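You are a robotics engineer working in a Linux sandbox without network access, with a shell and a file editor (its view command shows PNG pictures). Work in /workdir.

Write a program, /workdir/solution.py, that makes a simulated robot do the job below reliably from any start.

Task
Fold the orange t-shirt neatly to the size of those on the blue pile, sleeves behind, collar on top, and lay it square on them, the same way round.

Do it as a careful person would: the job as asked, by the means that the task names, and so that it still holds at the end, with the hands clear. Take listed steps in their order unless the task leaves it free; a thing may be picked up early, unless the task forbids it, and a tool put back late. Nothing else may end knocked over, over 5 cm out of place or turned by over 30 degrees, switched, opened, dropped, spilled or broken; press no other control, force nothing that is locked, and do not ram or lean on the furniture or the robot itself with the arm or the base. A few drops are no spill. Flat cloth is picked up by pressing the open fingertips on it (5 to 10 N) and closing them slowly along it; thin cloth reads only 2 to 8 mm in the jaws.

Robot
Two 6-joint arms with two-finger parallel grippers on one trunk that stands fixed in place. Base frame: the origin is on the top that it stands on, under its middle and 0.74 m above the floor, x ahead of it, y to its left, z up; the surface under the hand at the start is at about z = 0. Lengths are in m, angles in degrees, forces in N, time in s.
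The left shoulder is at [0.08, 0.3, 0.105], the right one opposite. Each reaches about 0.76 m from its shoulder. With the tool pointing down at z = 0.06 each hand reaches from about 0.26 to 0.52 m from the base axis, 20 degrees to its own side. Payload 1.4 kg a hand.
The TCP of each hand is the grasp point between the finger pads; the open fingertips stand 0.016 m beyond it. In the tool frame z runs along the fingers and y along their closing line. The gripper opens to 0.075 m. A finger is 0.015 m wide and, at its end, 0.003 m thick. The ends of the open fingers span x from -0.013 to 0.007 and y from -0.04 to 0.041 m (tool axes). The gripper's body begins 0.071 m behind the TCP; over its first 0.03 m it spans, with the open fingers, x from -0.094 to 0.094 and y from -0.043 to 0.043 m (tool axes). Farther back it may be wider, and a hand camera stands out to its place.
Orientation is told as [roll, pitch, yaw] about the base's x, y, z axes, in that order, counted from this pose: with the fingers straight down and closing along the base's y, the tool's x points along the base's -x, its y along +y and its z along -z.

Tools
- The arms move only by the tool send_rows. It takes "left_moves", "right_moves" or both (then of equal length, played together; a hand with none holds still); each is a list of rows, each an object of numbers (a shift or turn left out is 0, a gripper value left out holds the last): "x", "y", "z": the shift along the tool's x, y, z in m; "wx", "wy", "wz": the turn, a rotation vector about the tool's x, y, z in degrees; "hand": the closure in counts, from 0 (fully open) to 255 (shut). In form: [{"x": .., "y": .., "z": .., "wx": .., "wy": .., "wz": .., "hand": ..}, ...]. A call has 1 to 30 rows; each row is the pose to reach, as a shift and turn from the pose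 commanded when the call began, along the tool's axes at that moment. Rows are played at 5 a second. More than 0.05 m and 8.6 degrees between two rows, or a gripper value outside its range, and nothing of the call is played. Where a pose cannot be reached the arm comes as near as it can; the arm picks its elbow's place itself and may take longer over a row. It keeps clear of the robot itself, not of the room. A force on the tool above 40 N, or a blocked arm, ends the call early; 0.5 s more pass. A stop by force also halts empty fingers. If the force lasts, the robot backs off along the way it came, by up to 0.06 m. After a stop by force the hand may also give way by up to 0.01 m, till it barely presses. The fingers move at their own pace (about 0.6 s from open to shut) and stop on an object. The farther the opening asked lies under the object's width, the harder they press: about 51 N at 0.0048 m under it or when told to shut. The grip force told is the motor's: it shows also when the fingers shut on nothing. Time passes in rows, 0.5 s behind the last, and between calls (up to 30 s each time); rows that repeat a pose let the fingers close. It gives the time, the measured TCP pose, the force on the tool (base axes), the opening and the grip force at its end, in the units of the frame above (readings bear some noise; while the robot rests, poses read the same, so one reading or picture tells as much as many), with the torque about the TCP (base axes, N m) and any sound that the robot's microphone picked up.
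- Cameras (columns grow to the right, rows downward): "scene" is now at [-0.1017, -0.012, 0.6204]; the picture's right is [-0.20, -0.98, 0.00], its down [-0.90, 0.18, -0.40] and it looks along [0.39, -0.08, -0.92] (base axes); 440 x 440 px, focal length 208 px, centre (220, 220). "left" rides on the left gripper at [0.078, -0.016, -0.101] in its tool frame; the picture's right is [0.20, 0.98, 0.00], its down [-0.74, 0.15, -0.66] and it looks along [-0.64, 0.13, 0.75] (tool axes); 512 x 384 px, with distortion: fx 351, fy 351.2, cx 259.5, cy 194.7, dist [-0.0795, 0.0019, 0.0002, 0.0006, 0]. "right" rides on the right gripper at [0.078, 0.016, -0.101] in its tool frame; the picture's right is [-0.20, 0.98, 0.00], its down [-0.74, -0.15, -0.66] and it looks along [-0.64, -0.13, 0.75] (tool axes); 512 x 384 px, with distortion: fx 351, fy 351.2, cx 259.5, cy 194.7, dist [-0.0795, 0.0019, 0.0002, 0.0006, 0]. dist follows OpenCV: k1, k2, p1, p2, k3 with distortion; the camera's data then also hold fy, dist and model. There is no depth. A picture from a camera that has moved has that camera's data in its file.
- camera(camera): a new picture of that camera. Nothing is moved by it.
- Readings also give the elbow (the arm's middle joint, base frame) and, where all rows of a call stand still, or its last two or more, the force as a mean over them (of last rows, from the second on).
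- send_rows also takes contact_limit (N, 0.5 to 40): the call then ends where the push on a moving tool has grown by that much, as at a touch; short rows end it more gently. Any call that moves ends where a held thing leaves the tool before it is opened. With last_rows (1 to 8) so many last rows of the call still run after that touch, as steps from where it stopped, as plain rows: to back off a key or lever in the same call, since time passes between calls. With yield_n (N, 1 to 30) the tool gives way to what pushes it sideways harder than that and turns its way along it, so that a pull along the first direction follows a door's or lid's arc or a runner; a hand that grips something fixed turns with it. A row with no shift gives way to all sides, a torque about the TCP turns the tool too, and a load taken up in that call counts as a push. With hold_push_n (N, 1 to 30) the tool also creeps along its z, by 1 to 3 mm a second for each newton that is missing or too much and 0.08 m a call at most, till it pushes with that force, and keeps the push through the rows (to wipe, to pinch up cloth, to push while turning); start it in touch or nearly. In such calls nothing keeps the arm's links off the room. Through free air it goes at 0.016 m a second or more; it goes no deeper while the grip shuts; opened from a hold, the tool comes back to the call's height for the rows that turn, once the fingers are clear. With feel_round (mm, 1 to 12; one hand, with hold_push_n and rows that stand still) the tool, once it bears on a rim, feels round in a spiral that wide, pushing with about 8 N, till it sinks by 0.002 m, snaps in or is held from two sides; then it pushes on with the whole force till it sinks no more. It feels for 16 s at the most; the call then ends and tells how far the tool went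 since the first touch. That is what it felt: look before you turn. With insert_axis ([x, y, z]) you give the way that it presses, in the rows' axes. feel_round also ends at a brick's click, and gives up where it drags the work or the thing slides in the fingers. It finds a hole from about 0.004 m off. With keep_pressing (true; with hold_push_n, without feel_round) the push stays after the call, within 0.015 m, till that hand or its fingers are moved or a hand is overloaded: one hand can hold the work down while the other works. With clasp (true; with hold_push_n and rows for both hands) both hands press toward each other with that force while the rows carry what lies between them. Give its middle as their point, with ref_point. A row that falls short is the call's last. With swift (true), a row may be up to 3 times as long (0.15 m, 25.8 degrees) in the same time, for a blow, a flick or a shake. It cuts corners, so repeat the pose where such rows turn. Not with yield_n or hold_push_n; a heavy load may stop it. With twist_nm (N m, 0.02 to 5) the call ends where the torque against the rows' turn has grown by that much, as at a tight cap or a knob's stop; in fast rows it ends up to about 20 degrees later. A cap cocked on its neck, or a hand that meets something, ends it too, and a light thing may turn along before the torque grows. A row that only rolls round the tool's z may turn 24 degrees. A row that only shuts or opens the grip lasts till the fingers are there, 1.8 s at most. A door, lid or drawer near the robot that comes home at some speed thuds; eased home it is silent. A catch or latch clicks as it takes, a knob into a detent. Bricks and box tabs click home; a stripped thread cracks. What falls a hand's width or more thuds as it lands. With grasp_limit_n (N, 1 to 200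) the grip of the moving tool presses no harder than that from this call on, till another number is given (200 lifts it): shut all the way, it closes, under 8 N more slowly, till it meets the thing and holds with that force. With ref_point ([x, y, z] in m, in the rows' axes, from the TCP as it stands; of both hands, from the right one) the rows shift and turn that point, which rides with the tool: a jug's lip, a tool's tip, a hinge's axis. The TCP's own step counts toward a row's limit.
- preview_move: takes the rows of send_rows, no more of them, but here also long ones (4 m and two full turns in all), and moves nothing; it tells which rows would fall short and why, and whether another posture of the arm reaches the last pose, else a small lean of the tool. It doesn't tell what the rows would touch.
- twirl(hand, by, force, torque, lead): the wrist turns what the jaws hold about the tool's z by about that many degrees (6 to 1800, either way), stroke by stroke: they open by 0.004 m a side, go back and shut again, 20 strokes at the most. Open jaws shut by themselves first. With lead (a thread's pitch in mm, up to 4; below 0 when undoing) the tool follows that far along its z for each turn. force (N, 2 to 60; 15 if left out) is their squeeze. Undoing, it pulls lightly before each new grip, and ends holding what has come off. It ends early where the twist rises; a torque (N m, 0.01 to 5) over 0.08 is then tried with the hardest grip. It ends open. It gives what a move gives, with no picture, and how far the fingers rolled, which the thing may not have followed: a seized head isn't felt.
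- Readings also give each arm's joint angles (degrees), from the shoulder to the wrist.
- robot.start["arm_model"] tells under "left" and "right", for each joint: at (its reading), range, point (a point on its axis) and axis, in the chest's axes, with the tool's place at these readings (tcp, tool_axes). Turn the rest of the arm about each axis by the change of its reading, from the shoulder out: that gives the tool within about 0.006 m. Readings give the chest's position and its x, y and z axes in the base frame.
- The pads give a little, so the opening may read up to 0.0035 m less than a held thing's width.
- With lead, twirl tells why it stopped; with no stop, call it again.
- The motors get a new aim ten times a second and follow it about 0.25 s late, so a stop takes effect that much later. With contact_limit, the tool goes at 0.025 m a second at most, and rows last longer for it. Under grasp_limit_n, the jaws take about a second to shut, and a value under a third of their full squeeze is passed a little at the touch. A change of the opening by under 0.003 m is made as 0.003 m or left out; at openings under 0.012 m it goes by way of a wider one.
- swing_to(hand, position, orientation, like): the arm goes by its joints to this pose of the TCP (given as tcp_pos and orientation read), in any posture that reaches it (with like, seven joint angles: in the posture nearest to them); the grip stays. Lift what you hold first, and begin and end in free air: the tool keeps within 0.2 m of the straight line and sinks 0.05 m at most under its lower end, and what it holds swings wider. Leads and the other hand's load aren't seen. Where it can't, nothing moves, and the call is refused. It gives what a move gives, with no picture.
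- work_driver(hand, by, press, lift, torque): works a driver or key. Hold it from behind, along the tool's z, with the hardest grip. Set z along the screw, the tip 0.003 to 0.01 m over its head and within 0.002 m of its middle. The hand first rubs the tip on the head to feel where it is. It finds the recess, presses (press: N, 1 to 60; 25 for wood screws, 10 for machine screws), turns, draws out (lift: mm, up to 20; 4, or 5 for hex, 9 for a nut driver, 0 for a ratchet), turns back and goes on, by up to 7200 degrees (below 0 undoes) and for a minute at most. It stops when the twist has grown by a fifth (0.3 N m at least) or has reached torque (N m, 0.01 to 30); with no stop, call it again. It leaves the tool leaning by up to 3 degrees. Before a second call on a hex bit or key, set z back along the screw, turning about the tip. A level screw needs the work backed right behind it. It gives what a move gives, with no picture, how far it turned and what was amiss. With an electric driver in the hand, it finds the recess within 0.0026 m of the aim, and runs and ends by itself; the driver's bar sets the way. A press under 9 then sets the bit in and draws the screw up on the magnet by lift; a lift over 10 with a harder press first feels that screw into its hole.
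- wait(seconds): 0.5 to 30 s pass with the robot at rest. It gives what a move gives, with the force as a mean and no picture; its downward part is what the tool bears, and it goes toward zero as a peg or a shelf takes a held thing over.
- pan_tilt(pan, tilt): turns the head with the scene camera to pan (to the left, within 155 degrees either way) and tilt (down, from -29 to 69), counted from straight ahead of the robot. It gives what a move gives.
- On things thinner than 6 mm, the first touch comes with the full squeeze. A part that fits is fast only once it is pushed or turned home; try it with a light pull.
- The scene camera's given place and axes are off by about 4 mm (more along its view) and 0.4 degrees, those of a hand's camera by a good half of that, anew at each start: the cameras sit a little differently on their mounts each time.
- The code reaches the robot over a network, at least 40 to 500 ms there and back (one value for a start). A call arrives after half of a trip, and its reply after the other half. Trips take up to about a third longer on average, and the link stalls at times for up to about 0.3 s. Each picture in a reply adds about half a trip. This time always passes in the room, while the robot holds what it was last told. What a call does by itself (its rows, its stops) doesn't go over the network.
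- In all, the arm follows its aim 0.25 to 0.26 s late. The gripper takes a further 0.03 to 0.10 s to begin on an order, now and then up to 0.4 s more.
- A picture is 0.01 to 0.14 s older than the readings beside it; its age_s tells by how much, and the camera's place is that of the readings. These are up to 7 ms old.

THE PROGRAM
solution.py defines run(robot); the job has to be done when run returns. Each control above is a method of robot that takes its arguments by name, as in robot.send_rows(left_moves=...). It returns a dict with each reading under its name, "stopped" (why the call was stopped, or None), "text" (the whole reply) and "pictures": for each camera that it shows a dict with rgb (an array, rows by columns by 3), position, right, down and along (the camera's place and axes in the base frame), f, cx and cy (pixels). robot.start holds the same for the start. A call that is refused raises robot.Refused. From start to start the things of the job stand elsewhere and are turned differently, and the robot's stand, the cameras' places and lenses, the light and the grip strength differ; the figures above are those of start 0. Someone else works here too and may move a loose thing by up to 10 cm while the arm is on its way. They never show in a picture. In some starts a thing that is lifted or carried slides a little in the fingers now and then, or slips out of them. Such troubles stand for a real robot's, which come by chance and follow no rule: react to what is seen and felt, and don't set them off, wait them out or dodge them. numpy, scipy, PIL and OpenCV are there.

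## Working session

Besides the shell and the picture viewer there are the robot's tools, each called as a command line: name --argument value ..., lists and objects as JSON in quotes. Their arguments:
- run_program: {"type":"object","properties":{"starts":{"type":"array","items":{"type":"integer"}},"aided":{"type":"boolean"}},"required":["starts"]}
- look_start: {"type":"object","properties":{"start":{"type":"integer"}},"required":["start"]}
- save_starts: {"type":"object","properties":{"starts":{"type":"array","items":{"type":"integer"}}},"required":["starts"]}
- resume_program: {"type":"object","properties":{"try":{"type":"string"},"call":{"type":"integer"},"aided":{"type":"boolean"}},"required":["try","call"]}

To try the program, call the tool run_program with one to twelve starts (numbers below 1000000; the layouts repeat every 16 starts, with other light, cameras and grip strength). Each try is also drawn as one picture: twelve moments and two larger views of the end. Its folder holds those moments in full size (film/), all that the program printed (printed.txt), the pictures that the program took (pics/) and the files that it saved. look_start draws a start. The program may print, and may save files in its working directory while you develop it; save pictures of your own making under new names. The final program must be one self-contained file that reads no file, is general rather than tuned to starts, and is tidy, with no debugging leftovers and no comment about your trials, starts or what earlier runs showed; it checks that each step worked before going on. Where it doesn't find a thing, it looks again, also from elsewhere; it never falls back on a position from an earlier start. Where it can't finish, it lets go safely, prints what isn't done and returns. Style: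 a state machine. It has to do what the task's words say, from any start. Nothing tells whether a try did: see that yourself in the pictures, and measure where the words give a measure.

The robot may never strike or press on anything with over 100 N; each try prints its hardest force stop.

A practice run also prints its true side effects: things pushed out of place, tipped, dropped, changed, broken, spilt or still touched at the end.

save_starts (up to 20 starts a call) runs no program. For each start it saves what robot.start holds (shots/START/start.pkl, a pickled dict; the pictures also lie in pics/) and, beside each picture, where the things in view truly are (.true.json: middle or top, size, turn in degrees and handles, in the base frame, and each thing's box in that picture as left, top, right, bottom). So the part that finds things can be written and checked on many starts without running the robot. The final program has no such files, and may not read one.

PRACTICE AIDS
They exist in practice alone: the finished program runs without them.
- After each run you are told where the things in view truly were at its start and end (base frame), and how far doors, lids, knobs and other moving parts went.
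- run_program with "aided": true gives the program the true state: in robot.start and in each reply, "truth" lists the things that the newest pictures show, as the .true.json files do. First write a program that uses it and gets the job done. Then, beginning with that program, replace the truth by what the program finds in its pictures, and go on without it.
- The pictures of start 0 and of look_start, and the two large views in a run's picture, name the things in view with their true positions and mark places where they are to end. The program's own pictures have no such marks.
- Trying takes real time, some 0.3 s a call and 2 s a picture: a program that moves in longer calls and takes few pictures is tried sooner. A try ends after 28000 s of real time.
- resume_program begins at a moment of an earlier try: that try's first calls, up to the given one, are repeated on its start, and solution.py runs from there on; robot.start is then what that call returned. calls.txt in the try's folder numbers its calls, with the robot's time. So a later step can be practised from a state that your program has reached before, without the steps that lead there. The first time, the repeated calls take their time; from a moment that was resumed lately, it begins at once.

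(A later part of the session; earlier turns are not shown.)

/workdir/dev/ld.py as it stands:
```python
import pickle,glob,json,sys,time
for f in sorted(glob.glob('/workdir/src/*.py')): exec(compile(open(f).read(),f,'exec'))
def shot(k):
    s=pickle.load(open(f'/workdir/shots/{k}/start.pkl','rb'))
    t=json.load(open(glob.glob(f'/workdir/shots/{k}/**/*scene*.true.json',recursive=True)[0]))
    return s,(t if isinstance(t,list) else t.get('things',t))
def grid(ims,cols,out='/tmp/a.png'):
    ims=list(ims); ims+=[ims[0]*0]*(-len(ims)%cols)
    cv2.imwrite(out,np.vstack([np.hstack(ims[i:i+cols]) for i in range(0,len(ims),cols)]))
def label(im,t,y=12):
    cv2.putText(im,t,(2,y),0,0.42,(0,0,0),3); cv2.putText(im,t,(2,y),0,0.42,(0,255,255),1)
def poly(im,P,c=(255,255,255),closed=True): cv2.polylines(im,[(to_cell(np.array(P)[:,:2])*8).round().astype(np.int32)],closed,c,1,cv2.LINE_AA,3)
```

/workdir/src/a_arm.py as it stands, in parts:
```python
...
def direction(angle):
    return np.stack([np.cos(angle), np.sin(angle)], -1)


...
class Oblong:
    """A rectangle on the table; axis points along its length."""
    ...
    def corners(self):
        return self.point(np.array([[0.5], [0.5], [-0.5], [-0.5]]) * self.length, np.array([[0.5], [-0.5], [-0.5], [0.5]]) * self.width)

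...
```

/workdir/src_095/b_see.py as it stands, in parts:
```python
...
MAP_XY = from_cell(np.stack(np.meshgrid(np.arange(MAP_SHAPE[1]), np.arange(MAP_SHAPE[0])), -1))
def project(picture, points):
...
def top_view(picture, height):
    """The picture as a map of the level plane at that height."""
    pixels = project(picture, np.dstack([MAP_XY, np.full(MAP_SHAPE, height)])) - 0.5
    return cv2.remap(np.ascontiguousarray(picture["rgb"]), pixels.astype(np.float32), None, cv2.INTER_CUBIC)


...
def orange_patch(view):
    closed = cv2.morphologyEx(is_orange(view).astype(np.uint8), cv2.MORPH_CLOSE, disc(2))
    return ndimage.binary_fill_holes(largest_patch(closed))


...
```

View /tmp/a.png

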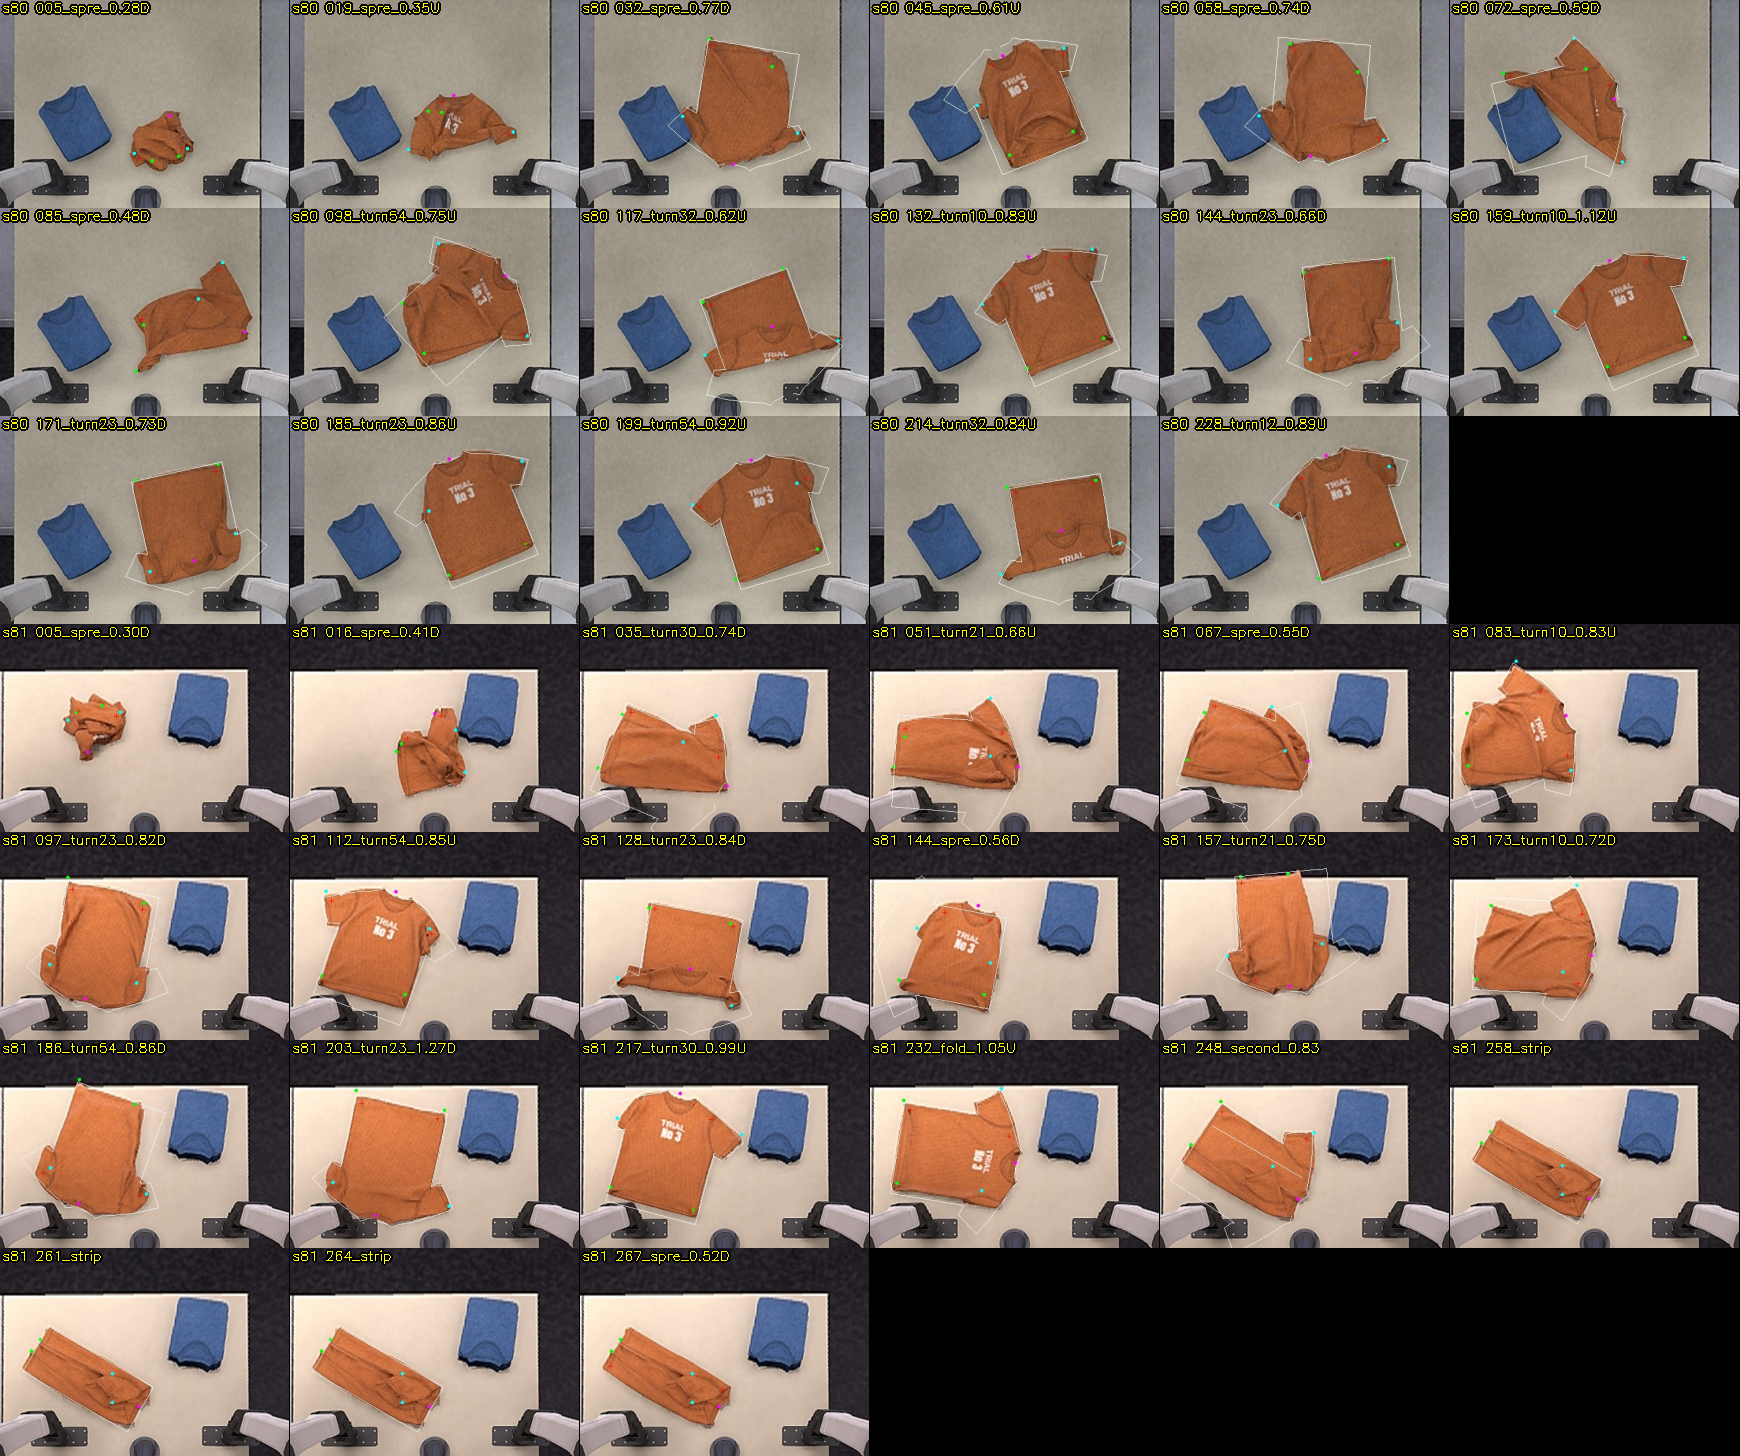

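```bash
cd /workdir; cat dev/big.py; python3 dev/big.py 440 098:80:132 098:80:159 098:80:185 098:80:228 098:81:112 098:81:217 098:89:071 098:90:080 2>&1 | tail -3; sed -n '/#144 /,/#159 t... STATE/p' runs/098_start80/log.txt | cut -c1-200 | grep -v camera | head -40
```

```text
import sys,glob,cv2,numpy as np
# big.py W run:start:callprefix ...  : saved top views, larger
W=int(sys.argv[1]); ims=[]
for a in sys.argv[2:]:
    r,s,*ns=a.split(':')
    for n in ns:
        f=sorted(glob.glob(f'/workdir/runs/{r}_start{s}/t{int(n):03d}_*.jpg'))[-1]; im=cv2.imread(f)
        m=(im[...,2].astype(int)-im[...,0]>70); ys,xs=np.nonzero(m); cx,cy=int(np.median(xs)),int(np.median(ys))
        im=cv2.getRectSubPix(im,(310,260),(float(cx),float(cy))); im=cv2.resize(im,(W,W*26//31),interpolation=cv2.INTER_CUBIC)
        t=f's{s} '+f.split('/')[-1][1:-4]; cv2.putText(im,t,(2,12),0,0.45,(0,0,0),3); cv2.putText(im,t,(2,12),0,0.45,(0,255,255),1); ims.append(im)
c=min(len(ims),1780//W); ims+=[ims[0]*0]*(-len(ims)%c)
cv2.imwrite('/tmp/a.png',np.vstack([np.hstack(ims[i:i+c]) for i in range(0,len(ims),c)]))
    f=sorted(glob.glob(f'/workdir/runs/{r}_start{s}/t{int(n):03d}_*.jpg'))[-1]; im=cv2.imread(f)
      ~~~~~~~~~~~~~~~~~~~~~~~~~~~~~~~~~~~~~~~~~~~~~~~~~~~~~~~~~~~~~~~~~~~~^^^^
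IndexError: list index out of range
#144 t281 FIT 0.66 up 0 exp 1 [0.0, 0.36, 1.0, 0.47, 0.59, 0.06] hem 1.00
#144 t281 fold? hem 0 shoulder 0.00 sleeve 0.37
#144 t281 holds {(2, 3): 2.9} doubts {2: 0.0, 3: 0.0}
#144 t281 STATE turn_over
  145 send_rows t283.8 w1502 L [0.469, 0.0112, 0.0833] F[12.3, -6.9, 3.2] w0.0478 g0 R [0.5095, -0.3002, 0.0807] F[2.1, 0.1, 0.8] w0.0480 g0 n=5
  146 send_rows t285.1 w1503 L [0.4686, 0.0091, 0.0472] F[-14.3, 9.5, -3.5] w0.0478 g0 R [0.5086, -0.2989, 0.0457] F[-13.2, 0.4, -3.8] w0.0480 g0 n=2
#147 t285 shift left [0.   0.01] fit 0.97 lag [ 0.0023 -0.0021 -0.0015] tilt 16
#148 t285 shift right [0.    0.004] fit 0.97 lag [ 0.0034 -0.0011  0.0009] tilt 9
  149 send_rows t287.5 w1510 L [0.4721, 0.017, 0.017] F[1.8, -0.7, 2.7] w0.0478 g0 R [0.5135, -0.2966, 0.0175] F[0.9, -0.1, 2.7] w0.0480 g0 n=5
#149 t288 touch {'left': ([-0.0001, -0.0011, -0.0073], 2.7), 'right': ([0.0001, 0.0001, -0.007], 2.7)}
  150 send_rows t290.3 w1524 L [0.4628, -0.0042, 0.0392] F[-4.0, 2.4, -1.7] w0.0025 g51 R [0.5056, -0.2799, 0.0385] F[-4.6, -1.0, -2.2] w0.0027 g12 n=10
#150 t290 held {'left': 0.0025, 'right': 0.0027}
  151 send_rows t292.8 w1537 L [0.3662, 0.061, 0.4602] F[-2.8, 3.6, -10.7] w0.0025 g50 R [0.4124, -0.2209, 0.4585] F[-2.4, -1.9, -8.8] w0.0027 g12 n=8
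#151 t293 span 0.271 lag -0.0026
  152 send_rows t293.7 w1540 L [0.3638, 0.0675, 0.4597] F[-0.8, 1.1, -6.3] w0.0025 g51 R [0.4133, -0.2238, 0.4593] F[2.1, -1.1, 2.3] w0.0027 g12 n=1
#152 t294 span 0.286 lag 0.0022
  153 send_rows t294.8 w1544 L [0.3628, 0.075, 0.4606] F[0.0, -1.2, 2.7] w0.0025 g51 R [0.4129, -0.229, 0.4608] F[-3.1, 1.6, -9.4] w0.0027 g12 n=1
#153 t295 span 0.301 lag 0.0044
  154 send_rows t295.9 w1548 L [0.3599, 0.0795, 0.4609] F[0.8, -3.0, 3.3] w0.0025 g51 R [0.4136, -0.2323, 0.4601] F[-3.9, -2.3, -10.2] w0.0027 g12 n=1
#154 t296 span 0.316 lag 0.0110
  155 send_rows t296.8 w1551 L [0.3576, 0.0837, 0.4588] F[2.1, -3.7, 3.6] w0.0025 g51 R [0.4131, -0.2359, 0.4608] F[-0.4, 3.4, -0.1] w0.0027 g13 n=1
#155 t297 span 0.331 lag 0.0178
#155 t297 lay [ 0.195 -0.18 ] 21.0 depth 0.405 21 21
  156 send_rows t302.3 w1577 L [0.1453, -0.0421, 0.0297] F[-0.9, 4.5, 1.2] w0.0025 g51 R [0.2533, -0.3203, 0.0252] F[2.6, 2.2, 3.2] w0.0027 g12 n=21
  157 send_rows t304.4 w1585 L [0.1435, -0.0379, 0.0929] F[0.2, 0.7, -0.9] w0.0605 g0 R [0.2543, -0.3114, 0.0955] F[0.2, 0.8, -0.8] w0.0597 g0 n=4
#157 t304 STATE assess
  158 send_rows t306.7 w1586 L [0.3869, 0.3078, 0.3475] F[2.8, -1.5, 6.1] w0.0750 g0 R [0.3865, -0.3077, 0.3484] F[-0.4, 2.1, -1.3] w0.0747 g0 n=6
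#159 t307 FIT 1.12 up 1 exp 1 [1.0, 1.0, 0.18, 0.29, 1.0, 1.0] hem 0.00
#159 t307 fold? hem None shoulder 1.00 sleeve 1.00
#159 t307 holds {(1, 0): 4.5, (5, 4): 4.9} doubts {0: 0.0, 1: 0.0, 4: 0.0, 5: 0.0}
#159 t307 STATE turn_over
```

```bash
cd /workdir; ls runs/098_start89/t*.jpg runs/098_start90/t*.jpg runs/098_start92/t0*.jpg| sed 's/.*start//' | tr '\n' ' '; cat > dev/hz.py <<'EOF'
# hz.py S run:start:call ... : the raw scene picture round the shirt, as a top view at 1 mm
exec(open('/workdir/dev/ld.py').read())
S=int(sys.argv[1]); ims=[]
for a in sys.argv[2:]:
    r,s,*ns=a.split(':')
    for n in ns:
        c=pickle.load(open(f'/workdir/runs/{r}_start{s}/cam{int(n):03d}.pkl','rb')); p=c['pic']; t=[x for x in c['truth'] or [] if 'orange' in x['name']]
        ctr=MAP_XY[orange_patch(top_view(p,0.006))].mean(0); g=np.linspace(0.29,-0.29,S); XY=ctr+g[:,None,None]*[1,0]+g[None,:,None]*[0,1]
        px=project(p,np.dstack([XY,np.full((S,S),0.006)]))-0.5; im=cv2.remap(np.ascontiguousarray(p['rgb'][...,::-1]),px.astype(np.float32),None,cv2.INTER_LANCZOS4)
        if t:
            for q,col in zip(t[0]['own_corners']+[t[0]['neck']],[(0,255,0)]*2+[(255,255,0)]*2+[(255,0,255)]): cv2.circle(im,tuple(int(v) for v in (0.29-(np.array(q[:2])-ctr)[::-1])/0.58*S),2,col,-1)
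        label(im,f's{s} {n} '+(' '.join('%.0f'%(1000*q[2]) for q in t[0]['own_corners'][:2]) if t else '')); ims.append(im)
grid(ims,min(len(ims),1780//S))
EOF
python3 dev/hz.py 440 098:80:132:159:185:228 098:81:112:144:217:232
```

```text
89/t005_spre_0.30D.jpg 89/t023_turn45_0.73D.jpg 89/t040_turn23_0.71D.jpg 89/t056_turn21_1.38D.jpg 89/t070_turn30_1.25D.jpg 89/t084_fold_0.92U.jpg 89/t101_second_0.82.jpg 89/t111_strip.jpg 89/t125_crossed.jpg 89/t126_packet.jpg 89/t131_packet.jpg 89/t144_packet.jpg 90/t005_spre_0.29D.jpg 90/t019_spre_0.29D.jpg 90/t035_turn45_0.81D.jpg 90/t051_turn23_0.83D.jpg 90/t066_turn21_1.20D.jpg 90/t080_turn30_1.07D.jpg 90/t095_fold_0.93U.jpg 90/t112_second_0.82.jpg 90/t122_strip.jpg 90/t137_crossed.jpg 90/t138_packet.jpg 90/t143_packet.jpg 90/t156_packet.jpg 92/t005_spre_0.29D.jpg 92/t023_turn32_0.69U.jpg 92/t038_turn12_1.30U.jpg 92/t054_fold_1.15U.jpg 92/t072_second_0.87.jpg 92/t073_turn12_0.87D.jpg 92/t088_fold_1.01U.jpg 
```

View /tmp/a.png

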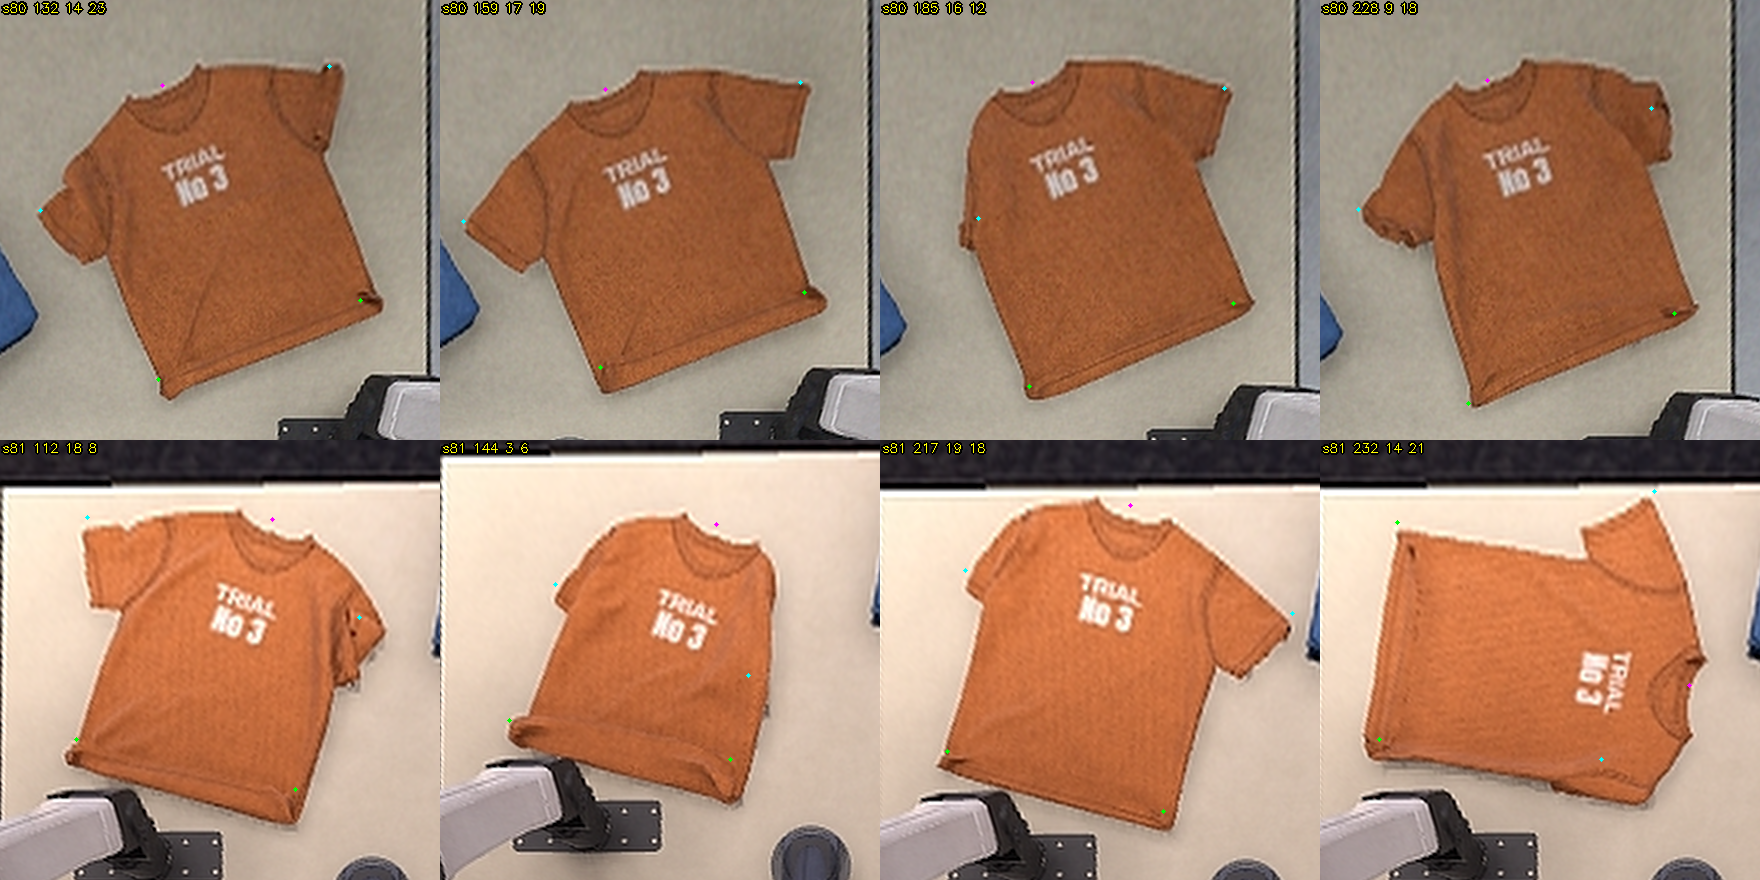

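```bash
cd /workdir; cat > dev/trans.py <<'EOF'
# trans.py RUNS: what each kind of take led to
import sys,glob,re,collections
rows=collections.defaultdict(list)
for run in sys.argv[1].split(','):
  for d in sorted(glob.glob(f'/workdir/runs/{run}_*')):
    L=open(d+'/log.txt').read()
    fits={int(m[0]):m[1:] for m in re.findall(r'#(\d+) t\d+ FIT (\S+) up (\d) exp \d \[(.*?)\] hem (\S+)',L)}
    T=[re.match(r't(\d+)_([a-z]+\d*)',f.split('/')[-1]).groups() for f in sorted(glob.glob(d+'/t*.jpg'))]
    for (n,a),(m,b) in zip(T,T[1:]):
        if a[:4] in('turn','spre') and int(m) in fits and int(n) in fits:
            k={'01':'shoulders','10':'shoulders','45':'sleeves','54':'sleeves','23':'hem','32':'hem','':'spread'}.get(a[4:],'side')
            f=fits[int(m)]; rows[k].append((d.split('start')[1],n,float(fits[int(n)][0]),float(f[0]),f[1],float(f[3]),b))
for k,v in rows.items():
    print(k,len(v),dict(collections.Counter({'01':'top','10':'top','45':'top','54':'top','23':'hem','32':'hem','':x[-1]}.get(x[-1][4:],'side') for x in v)))
    if k in sys.argv[2:]:
        for x in v: print('   s%s #%s %.2f -> %.2f up%s hem %.2f %s'%x)
EOF
python3 dev/trans.py 096,098 hem
```

```text
spread 126 {'spre': 81, 'hem': 17, 'side': 10, 'top': 16, 'fold': 2}
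hem 47 {'side': 25, 'hem': 5, 'top': 9, 'spre': 8}
   s64 #030 0.72 -> 1.14 up1 hem 1.00 turn12
   s65 #042 0.63 -> 0.65 up0 hem 1.00 turn32
   s65 #057 0.65 -> 0.72 up0 hem 1.00 turn32
   s65 #074 0.72 -> 0.74 up0 hem 1.00 turn32
   s65 #089 0.74 -> 0.75 up0 hem 0.00 turn01
   s65 #120 0.83 -> 0.75 up0 hem 0.00 spre
   s65 #147 0.86 -> 0.57 up0 hem 0.00 spre
   s65 #176 0.85 -> 0.98 up0 hem 1.00 turn21
   s66 #076 0.92 -> 1.08 up1 hem 1.00 turn30
   s66 #125 0.81 -> 0.92 up1 hem 0.57 turn30
   s67 #082 1.03 -> 1.22 up0 hem 1.00 turn32
   s67 #098 1.22 -> 1.22 up0 hem 1.00 turn21
   s68 #086 0.96 -> 1.13 up1 hem 1.00 turn12
   s68 #187 1.06 -> 0.88 up1 hem 1.00 turn12
   s72 #073 0.90 -> 0.90 up0 hem 1.00 turn54
   s72 #098 0.96 -> 1.18 up0 hem 1.00 turn21
   s73 #149 0.96 -> 1.29 up0 hem 1.00 turn21
   s74 #041 0.74 -> 1.28 up0 hem 1.00 turn21
   s75 #056 0.87 -> 0.62 up1 hem 0.16 spre
   s75 #126 0.72 -> 0.90 up1 hem 0.14 turn54
   s75 #157 0.87 -> 0.80 up1 hem 0.00 spre
   s77 #144 0.69 -> 0.51 up0 hem 0.00 spre
   s79 #041 0.84 -> 1.09 up0 hem 1.00 turn45
   s79 #071 0.84 -> 1.03 up0 hem 0.81 turn21
   s80 #117 0.62 -> 0.89 up1 hem 0.00 turn10
   s80 #144 0.66 -> 1.12 up1 hem 0.00 turn10
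   s80 #171 0.73 -> 0.86 up1 hem 0.16 turn23
   s80 #185 0.86 -> 0.92 up1 hem 0.14 turn54
   s80 #214 0.84 -> 0.89 up1 hem 0.49 turn12
   s81 #097 0.82 -> 0.85 up1 hem 0.00 turn54
   s81 #128 0.84 -> 0.56 up0 hem 1.00 spre
   s81 #203 1.27 -> 0.99 up1 hem 0.73 turn30
   s84 #143 0.73 -> 1.06 up1 hem 1.00 turn12
   s85 #035 0.84 -> 0.93 up0 hem 0.57 turn21
   s85 #142 0.94 -> 1.14 up0 hem 1.00 turn21
   s87 #058 0.91 -> 0.94 up0 hem 1.00 turn21
   s88 #103 0.76 -> 0.93 up0 hem 1.00 turn21
   s88 #235 0.82 -> 0.94 up0 hem 1.00 turn45
   s89 #040 0.71 -> 1.38 up0 hem 1.00 turn21
   s90 #051 0.83 -> 1.20 up0 hem 1.00 turn21
   s91 #086 0.87 -> 0.58 up0 hem 0.35 spre
   s91 #116 0.97 -> 1.18 up0 hem 1.00 turn12
   s91 #183 0.85 -> 1.20 up0 hem 1.00 turn03
   s92 #023 0.69 -> 1.30 up1 hem 1.00 turn12
   s93 #037 0.73 -> 1.20 up0 hem 1.00 turn21
   s93 #213 0.76 -> 0.60 up1 hem 0.95 spre
   s94 #022 0.72 -> 1.32 up1 hem 1.00 turn12
side 58 {'fold': 27, 'spre': 6, 'side': 21, 'hem': 3, 'top': 1}
shoulders 11 {'hem': 7, 'top': 2, 'side': 1, 'spre': 1}
sleeves 15 {'hem': 15}
```

```bash
cd /workdir; python3 dev/sheet.py 098 'spre|turn' 250 84 88 91
```

```text
(no output)
```

View /tmp/a.png

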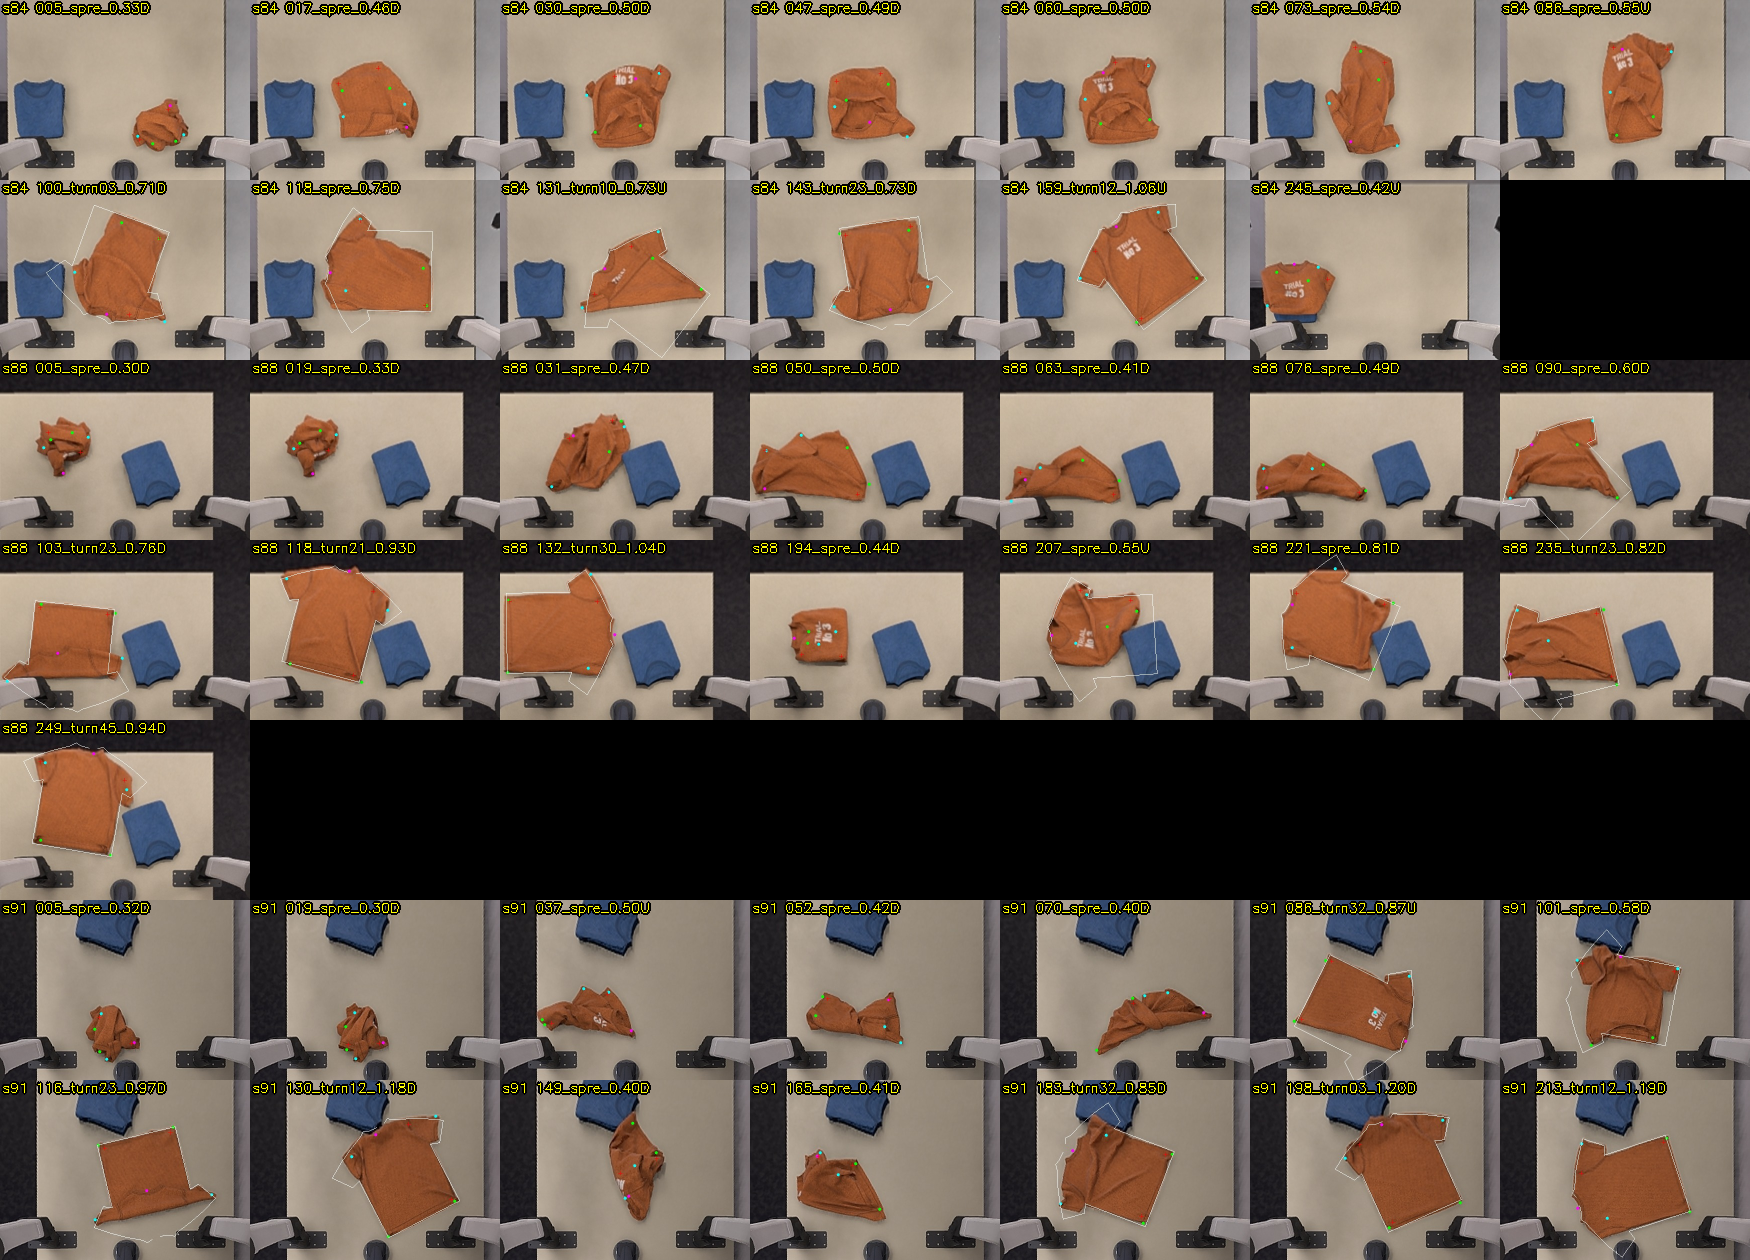

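```bash
cd /workdir; cat > dev/pz.py <<'EOF'
# pz.py S run:start:call ... : top views at the pile's height, round the pile
exec(open('/workdir/dev/ld.py').read())
S=int(sys.argv[1]); ims=[]
for a in sys.argv[2:]:
    r,s,*ns=a.split(':')
    first=pickle.load(open(sorted(glob.glob(f'/workdir/runs/{r}_start{s}/cam*.pkl'))[0],'rb')); b=[x for x in first['truth'] if 'blue' in x['name']]
    b=max(b or [x for x in shot(int(s)%16)[1] if 'blue' in x['name']],key=lambda x:x['centre'][2]); P=Oblong(b['centre'][:2],direction(np.radians(b['yaw']+90)),0.229,0.189)
    for n in ns:
        c=pickle.load(open(f'/workdir/runs/{r}_start{s}/cam{int(n):03d}.pkl','rb')); p=c['pic']; t=[x for x in c['truth'] or [] if 'orange' in x['name']]
        ctr=P.centre; g=np.linspace(0.22,-0.22,S); XY=ctr+g[:,None,None]*[1,0]+g[None,:,None]*[0,1]
        px=project(p,np.dstack([XY,np.full((S,S),0.056)]))-0.5; im=cv2.remap(np.ascontiguousarray(p['rgb'][...,::-1]),px.astype(np.float32),None,cv2.INTER_LANCZOS4)
        f=lambda q:((0.22-(np.array(q)[...,:2]-ctr)[...,::-1])/0.44*S).round().astype(np.int32)
        cv2.polylines(im,[f(P.corners())],True,(255,255,255),1)
        if t:
            for q,col in zip(t[0]['own_corners']+[t[0]['neck']],[(0,255,0)]*2+[(255,255,0)]*2+[(255,0,255)]): cv2.circle(im,tuple(int(v) for v in f(q)),2,col,-1)
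        label(im,f's{s} {n}'); ims.append(im)
grid(ims,min(len(ims),1780//S))
EOF
python3 dev/pz.py 295 098:84:227:230:239:241:244 098:94:104:106:109:244:248:252 098:85:242:244:247 098:89:139:141:144; python3 - <<'EOF'
import pickle
c=pickle.load(open('/workdir/runs/098_start84/cam230.pkl','rb')); print(c['truth'])
EOF
```

```text
[{'name': 'orange t-shirt', 'centre': [0.243, 0.33, 0.055], 'corners': [[0.159, 0.241, 0.054], [0.344, 0.222, 0.048], [0.358, 0.403, 0.074], [0.151, 0.418, 0.06]], 'top_z': 0.079, 'own_corners': [[0.327, 0.378, 0.054], [0.292, 0.256, 0.054], [0.305, 0.255, 0.056], [0.202, 0.433, 0.049]], 'lies_open': 0.29, 'neck': [0.357, 0.342, 0.043]}, {'name': 'folded blue t-shirt', 'centre': [0.246, 0.321, 0.031], 'size': [0.189, 0.229, 0.021], 'yaw': -88.0, 'tilt': 0, 'foot_top_z': [0.021, 0.042]}, {'name': 'folded blue t-shirt', 'centre': [0.256, 0.325, 0.01], 'size': [0.189, 0.229, 0.021], 'yaw': -91.0, 'tilt': 0, 'foot_top_z': [-0.002, 0.022]}]
```

View /tmp/a.png

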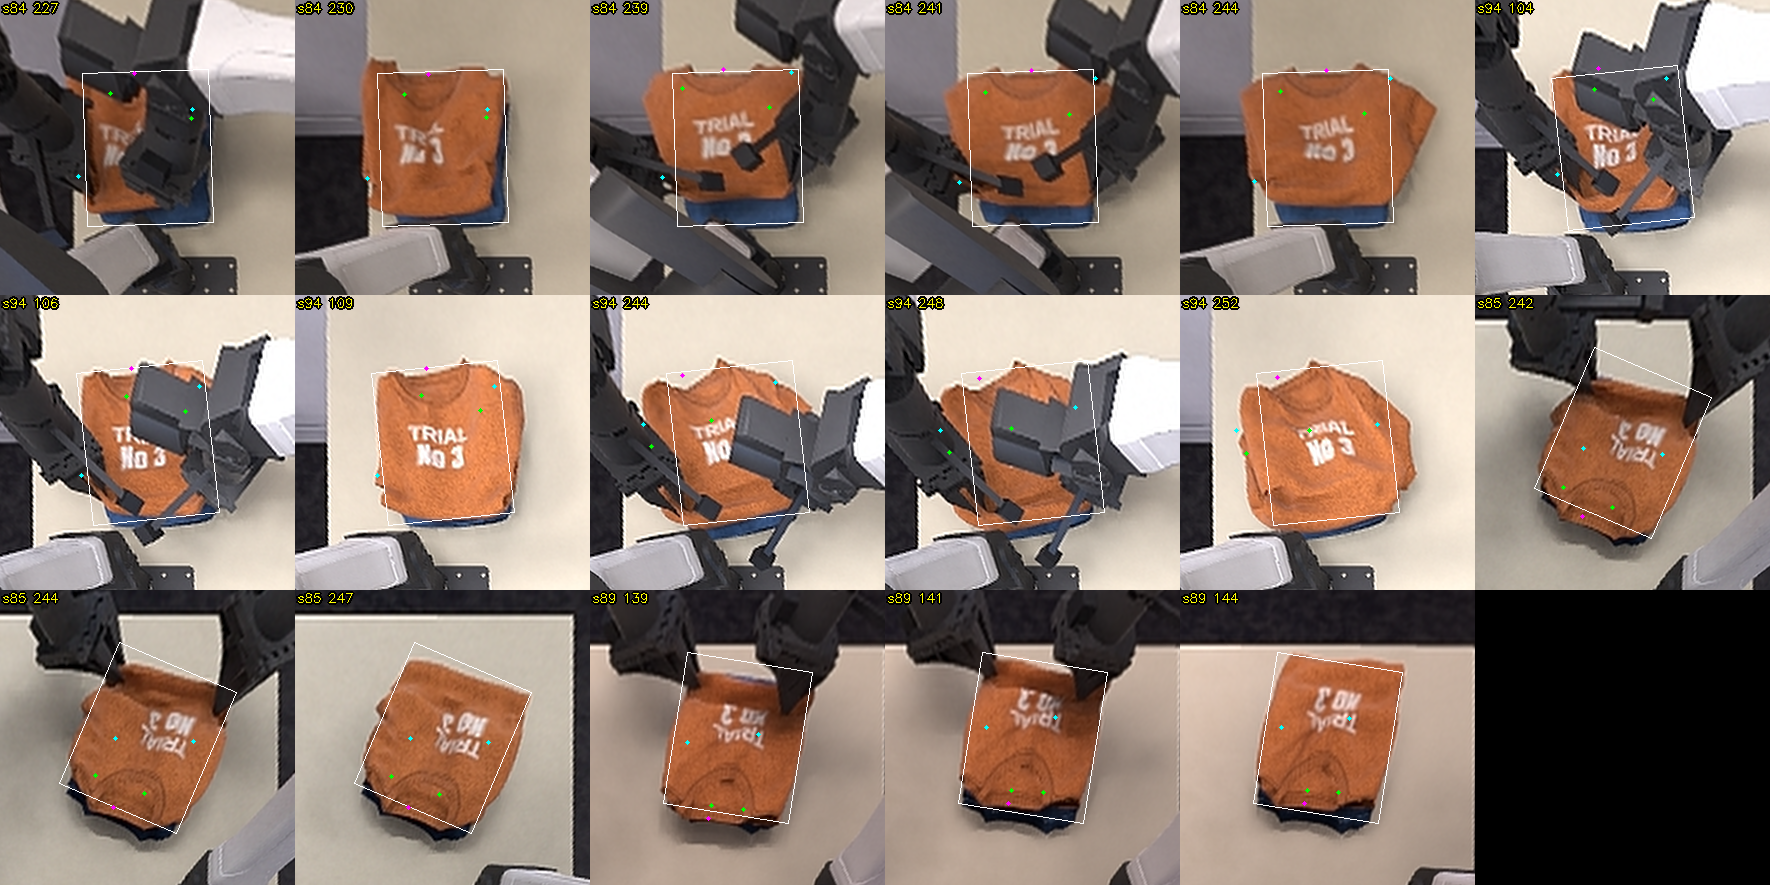

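```bash
cd /workdir; ls runs/098_start{84,94,85,93}/t*{fold,second,strip,crossed}*.jpg | sed 's/.*start//' | tr '\n' ' '; sed -i 's/np.linspace(0.29,-0.29,S)/np.linspace(R,-R,S)/; s/(0.29-(np.array(q\[:2\])-ctr)\[::-1\])\/0.58\*S/(R-(np.array(q[:2])-ctr)[::-1])\/(2*R)*S/; s/^S=int/import os; R=float(os.environ.get("R",0.29)); S=int/' dev/hz.py; R=0.25 python3 dev/hz.py 350 098:84:192:202:217 098:94:065:075:090:205:215:230 098:85:204:214:228 098:93:098:108:184
```

```text
84/t174_fold_1.11U.jpg 84/t192_second_0.88.jpg 84/t202_strip.jpg 84/t217_crossed.jpg 85/t187_fold_0.83U.jpg 85/t204_second_0.82.jpg 85/t214_strip.jpg 85/t228_crossed.jpg 93/t082_fold_0.84U.jpg 93/t098_second_0.87.jpg 93/t108_strip.jpg 93/t124_fold_0.83U.jpg 93/t141_second_0.82.jpg 93/t157_fold_0.95U.jpg 93/t174_second_0.78.jpg 93/t184_strip.jpg 94/t050_fold_1.19U.jpg 94/t065_second_0.82.jpg 94/t075_strip.jpg 94/t090_crossed.jpg 94/t185_fold_0.91U.jpg 94/t205_second_0.83.jpg 94/t215_strip.jpg 94/t230_crossed.jpg ls: cannot access 'runs/098_start93/t*crossed*.jpg': No such file or directory
```

View /tmp/a.png

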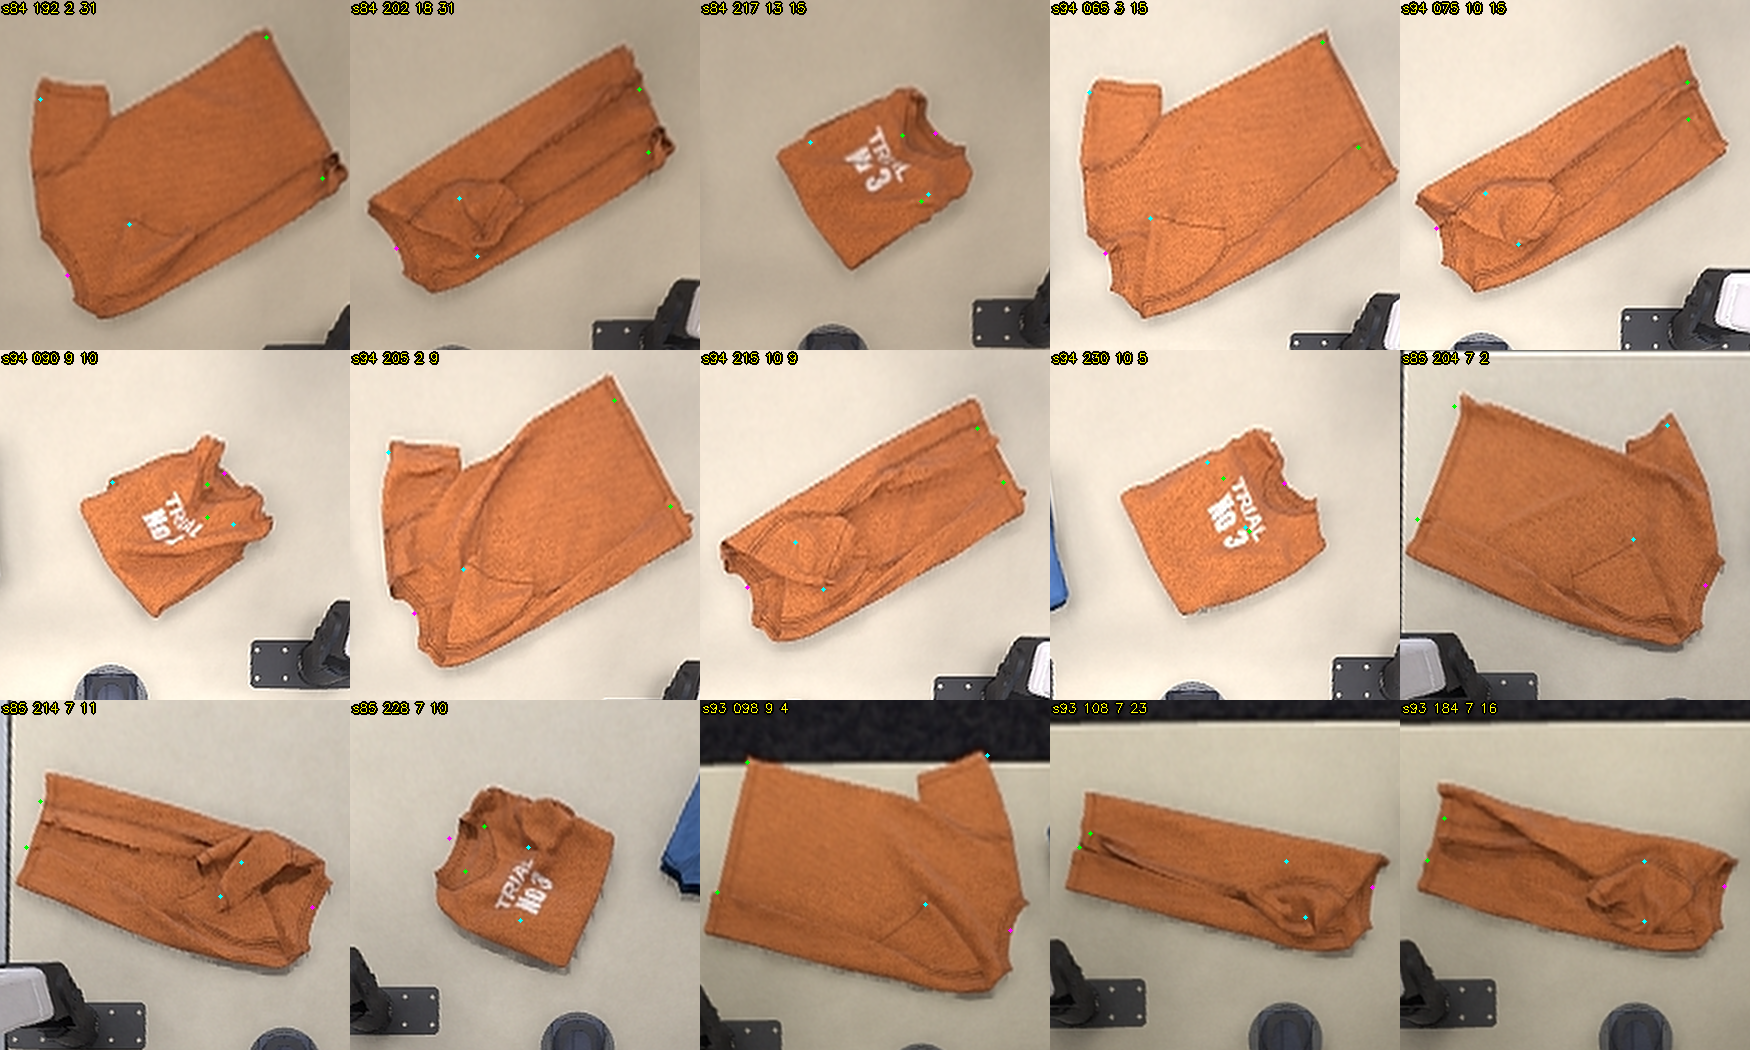

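```bash
cd /workdir; sed -n '/#109 t213 COLLAR/,/#153/p' runs/098_start94/log.txt | grep -E "touch|held|STATE|TROUBLE|shift" | cut -c1-150 | head -40; grep -B6 -A1 TROUBLE runs/098_start91/log.txt | cut -c1-330 | tail -18; python3 dev/sheet.py 098 't1[0-8]' 250 94
```

```text
#109 t213 STATE assess
#110 t213 STATE spread
#113 t218 shift right [-0.006  0.004] fit 0.97 lag [ 0.002  -0.0006 -0.0029] tilt 25
#114 t220 touch {'right': ([-0.0007, 0.0006, -0.0047], 2.0)}
#115 t223 held {'right': 0.0}
#117 t226 touch {'right': ([-0.0027, -0.0005, -0.009], 3.0)}
#118 t229 held {'right': 0.0}
#120 t232 touch {'right': ([-0.0038, -0.0006, -0.0112], 2.5)}
#121 t235 held {'right': 0.0}
#121 t235 TROUBLE the fingers keep closing on nothing
#121 t235 STATE recover
#122 t236 STATE assess
#124 t238 STATE spread
#127 t242 shift right [-0.01   0.006] fit 0.95 lag [ 0.001  -0.001  -0.0025] tilt 20
#128 t244 touch {'right': ([0.0009, 0.0014, 0.0004], 1.1)}
#129 t247 held {'right': 0.0}
#131 t250 touch {'right': ([-0.0011, 0.003, -0.0101], 3.1)}
#132 t254 held {'right': 0.0}
#134 t257 touch {'right': ([-0.0019, -0.0025, -0.0216], 4.8)}
#135 t260 held {'right': 0.0}
#135 t260 TROUBLE the fingers keep closing on nothing
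#135 t260 STATE recover
#136 t261 STATE assess
#138 t263 STATE spread
#141 t267 shift left [0.    0.004] fit 0.89 lag [-0.      0.0002 -0.0011] tilt 1
#142 t269 touch {'left': ([0.0009, 0.001, -0.0107], 12.9)}
  143 send_rows t276.3 w1570 L [0.1686, 0.3334, 0.0676] F[0.0, -1.0, 2.0] w0.0050 g19 n=10 STOP stopped in row 5 (left hand): the held thing left the 
#143 t276 TROUBLE a move ended early: stopped in row 5 (left hand): the held thing left the tool; the commanded pose is now the measured one
#143 t276 STATE recover
#145 t279 STATE assess
#148 t282 STATE spread
#151 t286 shift left [ 0.    -0.008] fit 0.88 lag [0.0012 0.0001 0.0002] tilt 4
#152 t288 touch {'left': ([-0.0, -0.0009, -0.0076], 5.7)}
#153 t291 held {'left': 0.0029}
--
  93 send_rows t191.8 w1151 L [0.2225, 0.3007, 0.0273] F[3.0, 1.7, -2.5] w0.0031 g55 R [0.4605, 0.1922, 0.037] F[-3.3, -4.4, 1.0] w0.0020 g49 n=12
#93 t192 held {'left': 0.0031, 'right': 0.002}
  94 send_rows t195.0 w1172 L [0.365, 0.0578, 0.453] F[1.3, -1.2, 5.3] w0.0031 g55 R [0.4271, -0.1794, 0.4657] F[-5.5, -0.2, -10.2] w0.0020 g49 n=11
#94 t195 span 0.258 lag 0.0245
#94 t195 lay [ 0.165 -0.195] 21.0 depth 0.405 21 22
  95 send_rows t200.2 w1197 L [0.4032, 0.0395, 0.455] F[-5.0, 4.2, -12.0] w0.0031 g55 R [0.4552, -0.1851, 0.4633] F[-1.4, -0.6, -2.8] w0.0020 g50 n=22 | right hand out of reach, approached as far as the arm can: row 8 (row 8: the arm can't take that pose from this posture; short by 0.054 m and 1.0 degrees)
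#95 t200 TROUBLE a move ended early: it fell short
#95 t200 STATE recover
--
  140 send_rows t286.1 w1568 L [0.3615, 0.1459, 0.4312] F[0.8, -3.6, 1.8] w0.0017 g55 R [0.4095, -0.2625, 0.4319] F[-3.1, 2.0, -5.7] w0.0014 g55 n=1
#140 t286 span 0.414 lag 0.0106
  141 send_rows t287.2 w1572 L [0.3612, 0.1513, 0.4303] F[0.8, -2.1, 2.3] w0.0017 g55 R [0.4107, -0.2668, 0.4299] F[-3.9, 2.9, -11.1] w0.0014 g55 n=1
#141 t287 span 0.429 lag 0.0156
#141 t287 lay [ 0.15 -0.06] 14.0 depth 0.372 20 21
  142 send_rows t292.0 w1593 L [0.3297, 0.2013, 0.2571] F[0.6, -0.1, -0.8] w0.0017 g55 R [0.4308, -0.2038, 0.2566] F[-1.2, -1.2, -0.9] w0.0000 g42 n=21 STOP stopped in row 14 (right hand): the held thing left the tool; the commanded pose is now the measured one | stopped in row 14 (right hand): the held thing left the tool; the 
#142 t292 TROUBLE a move ended early: stopped in row 14 (right hand): the held thing left the tool; the commanded pose is now the measured one
#142 t292 STATE recover
```

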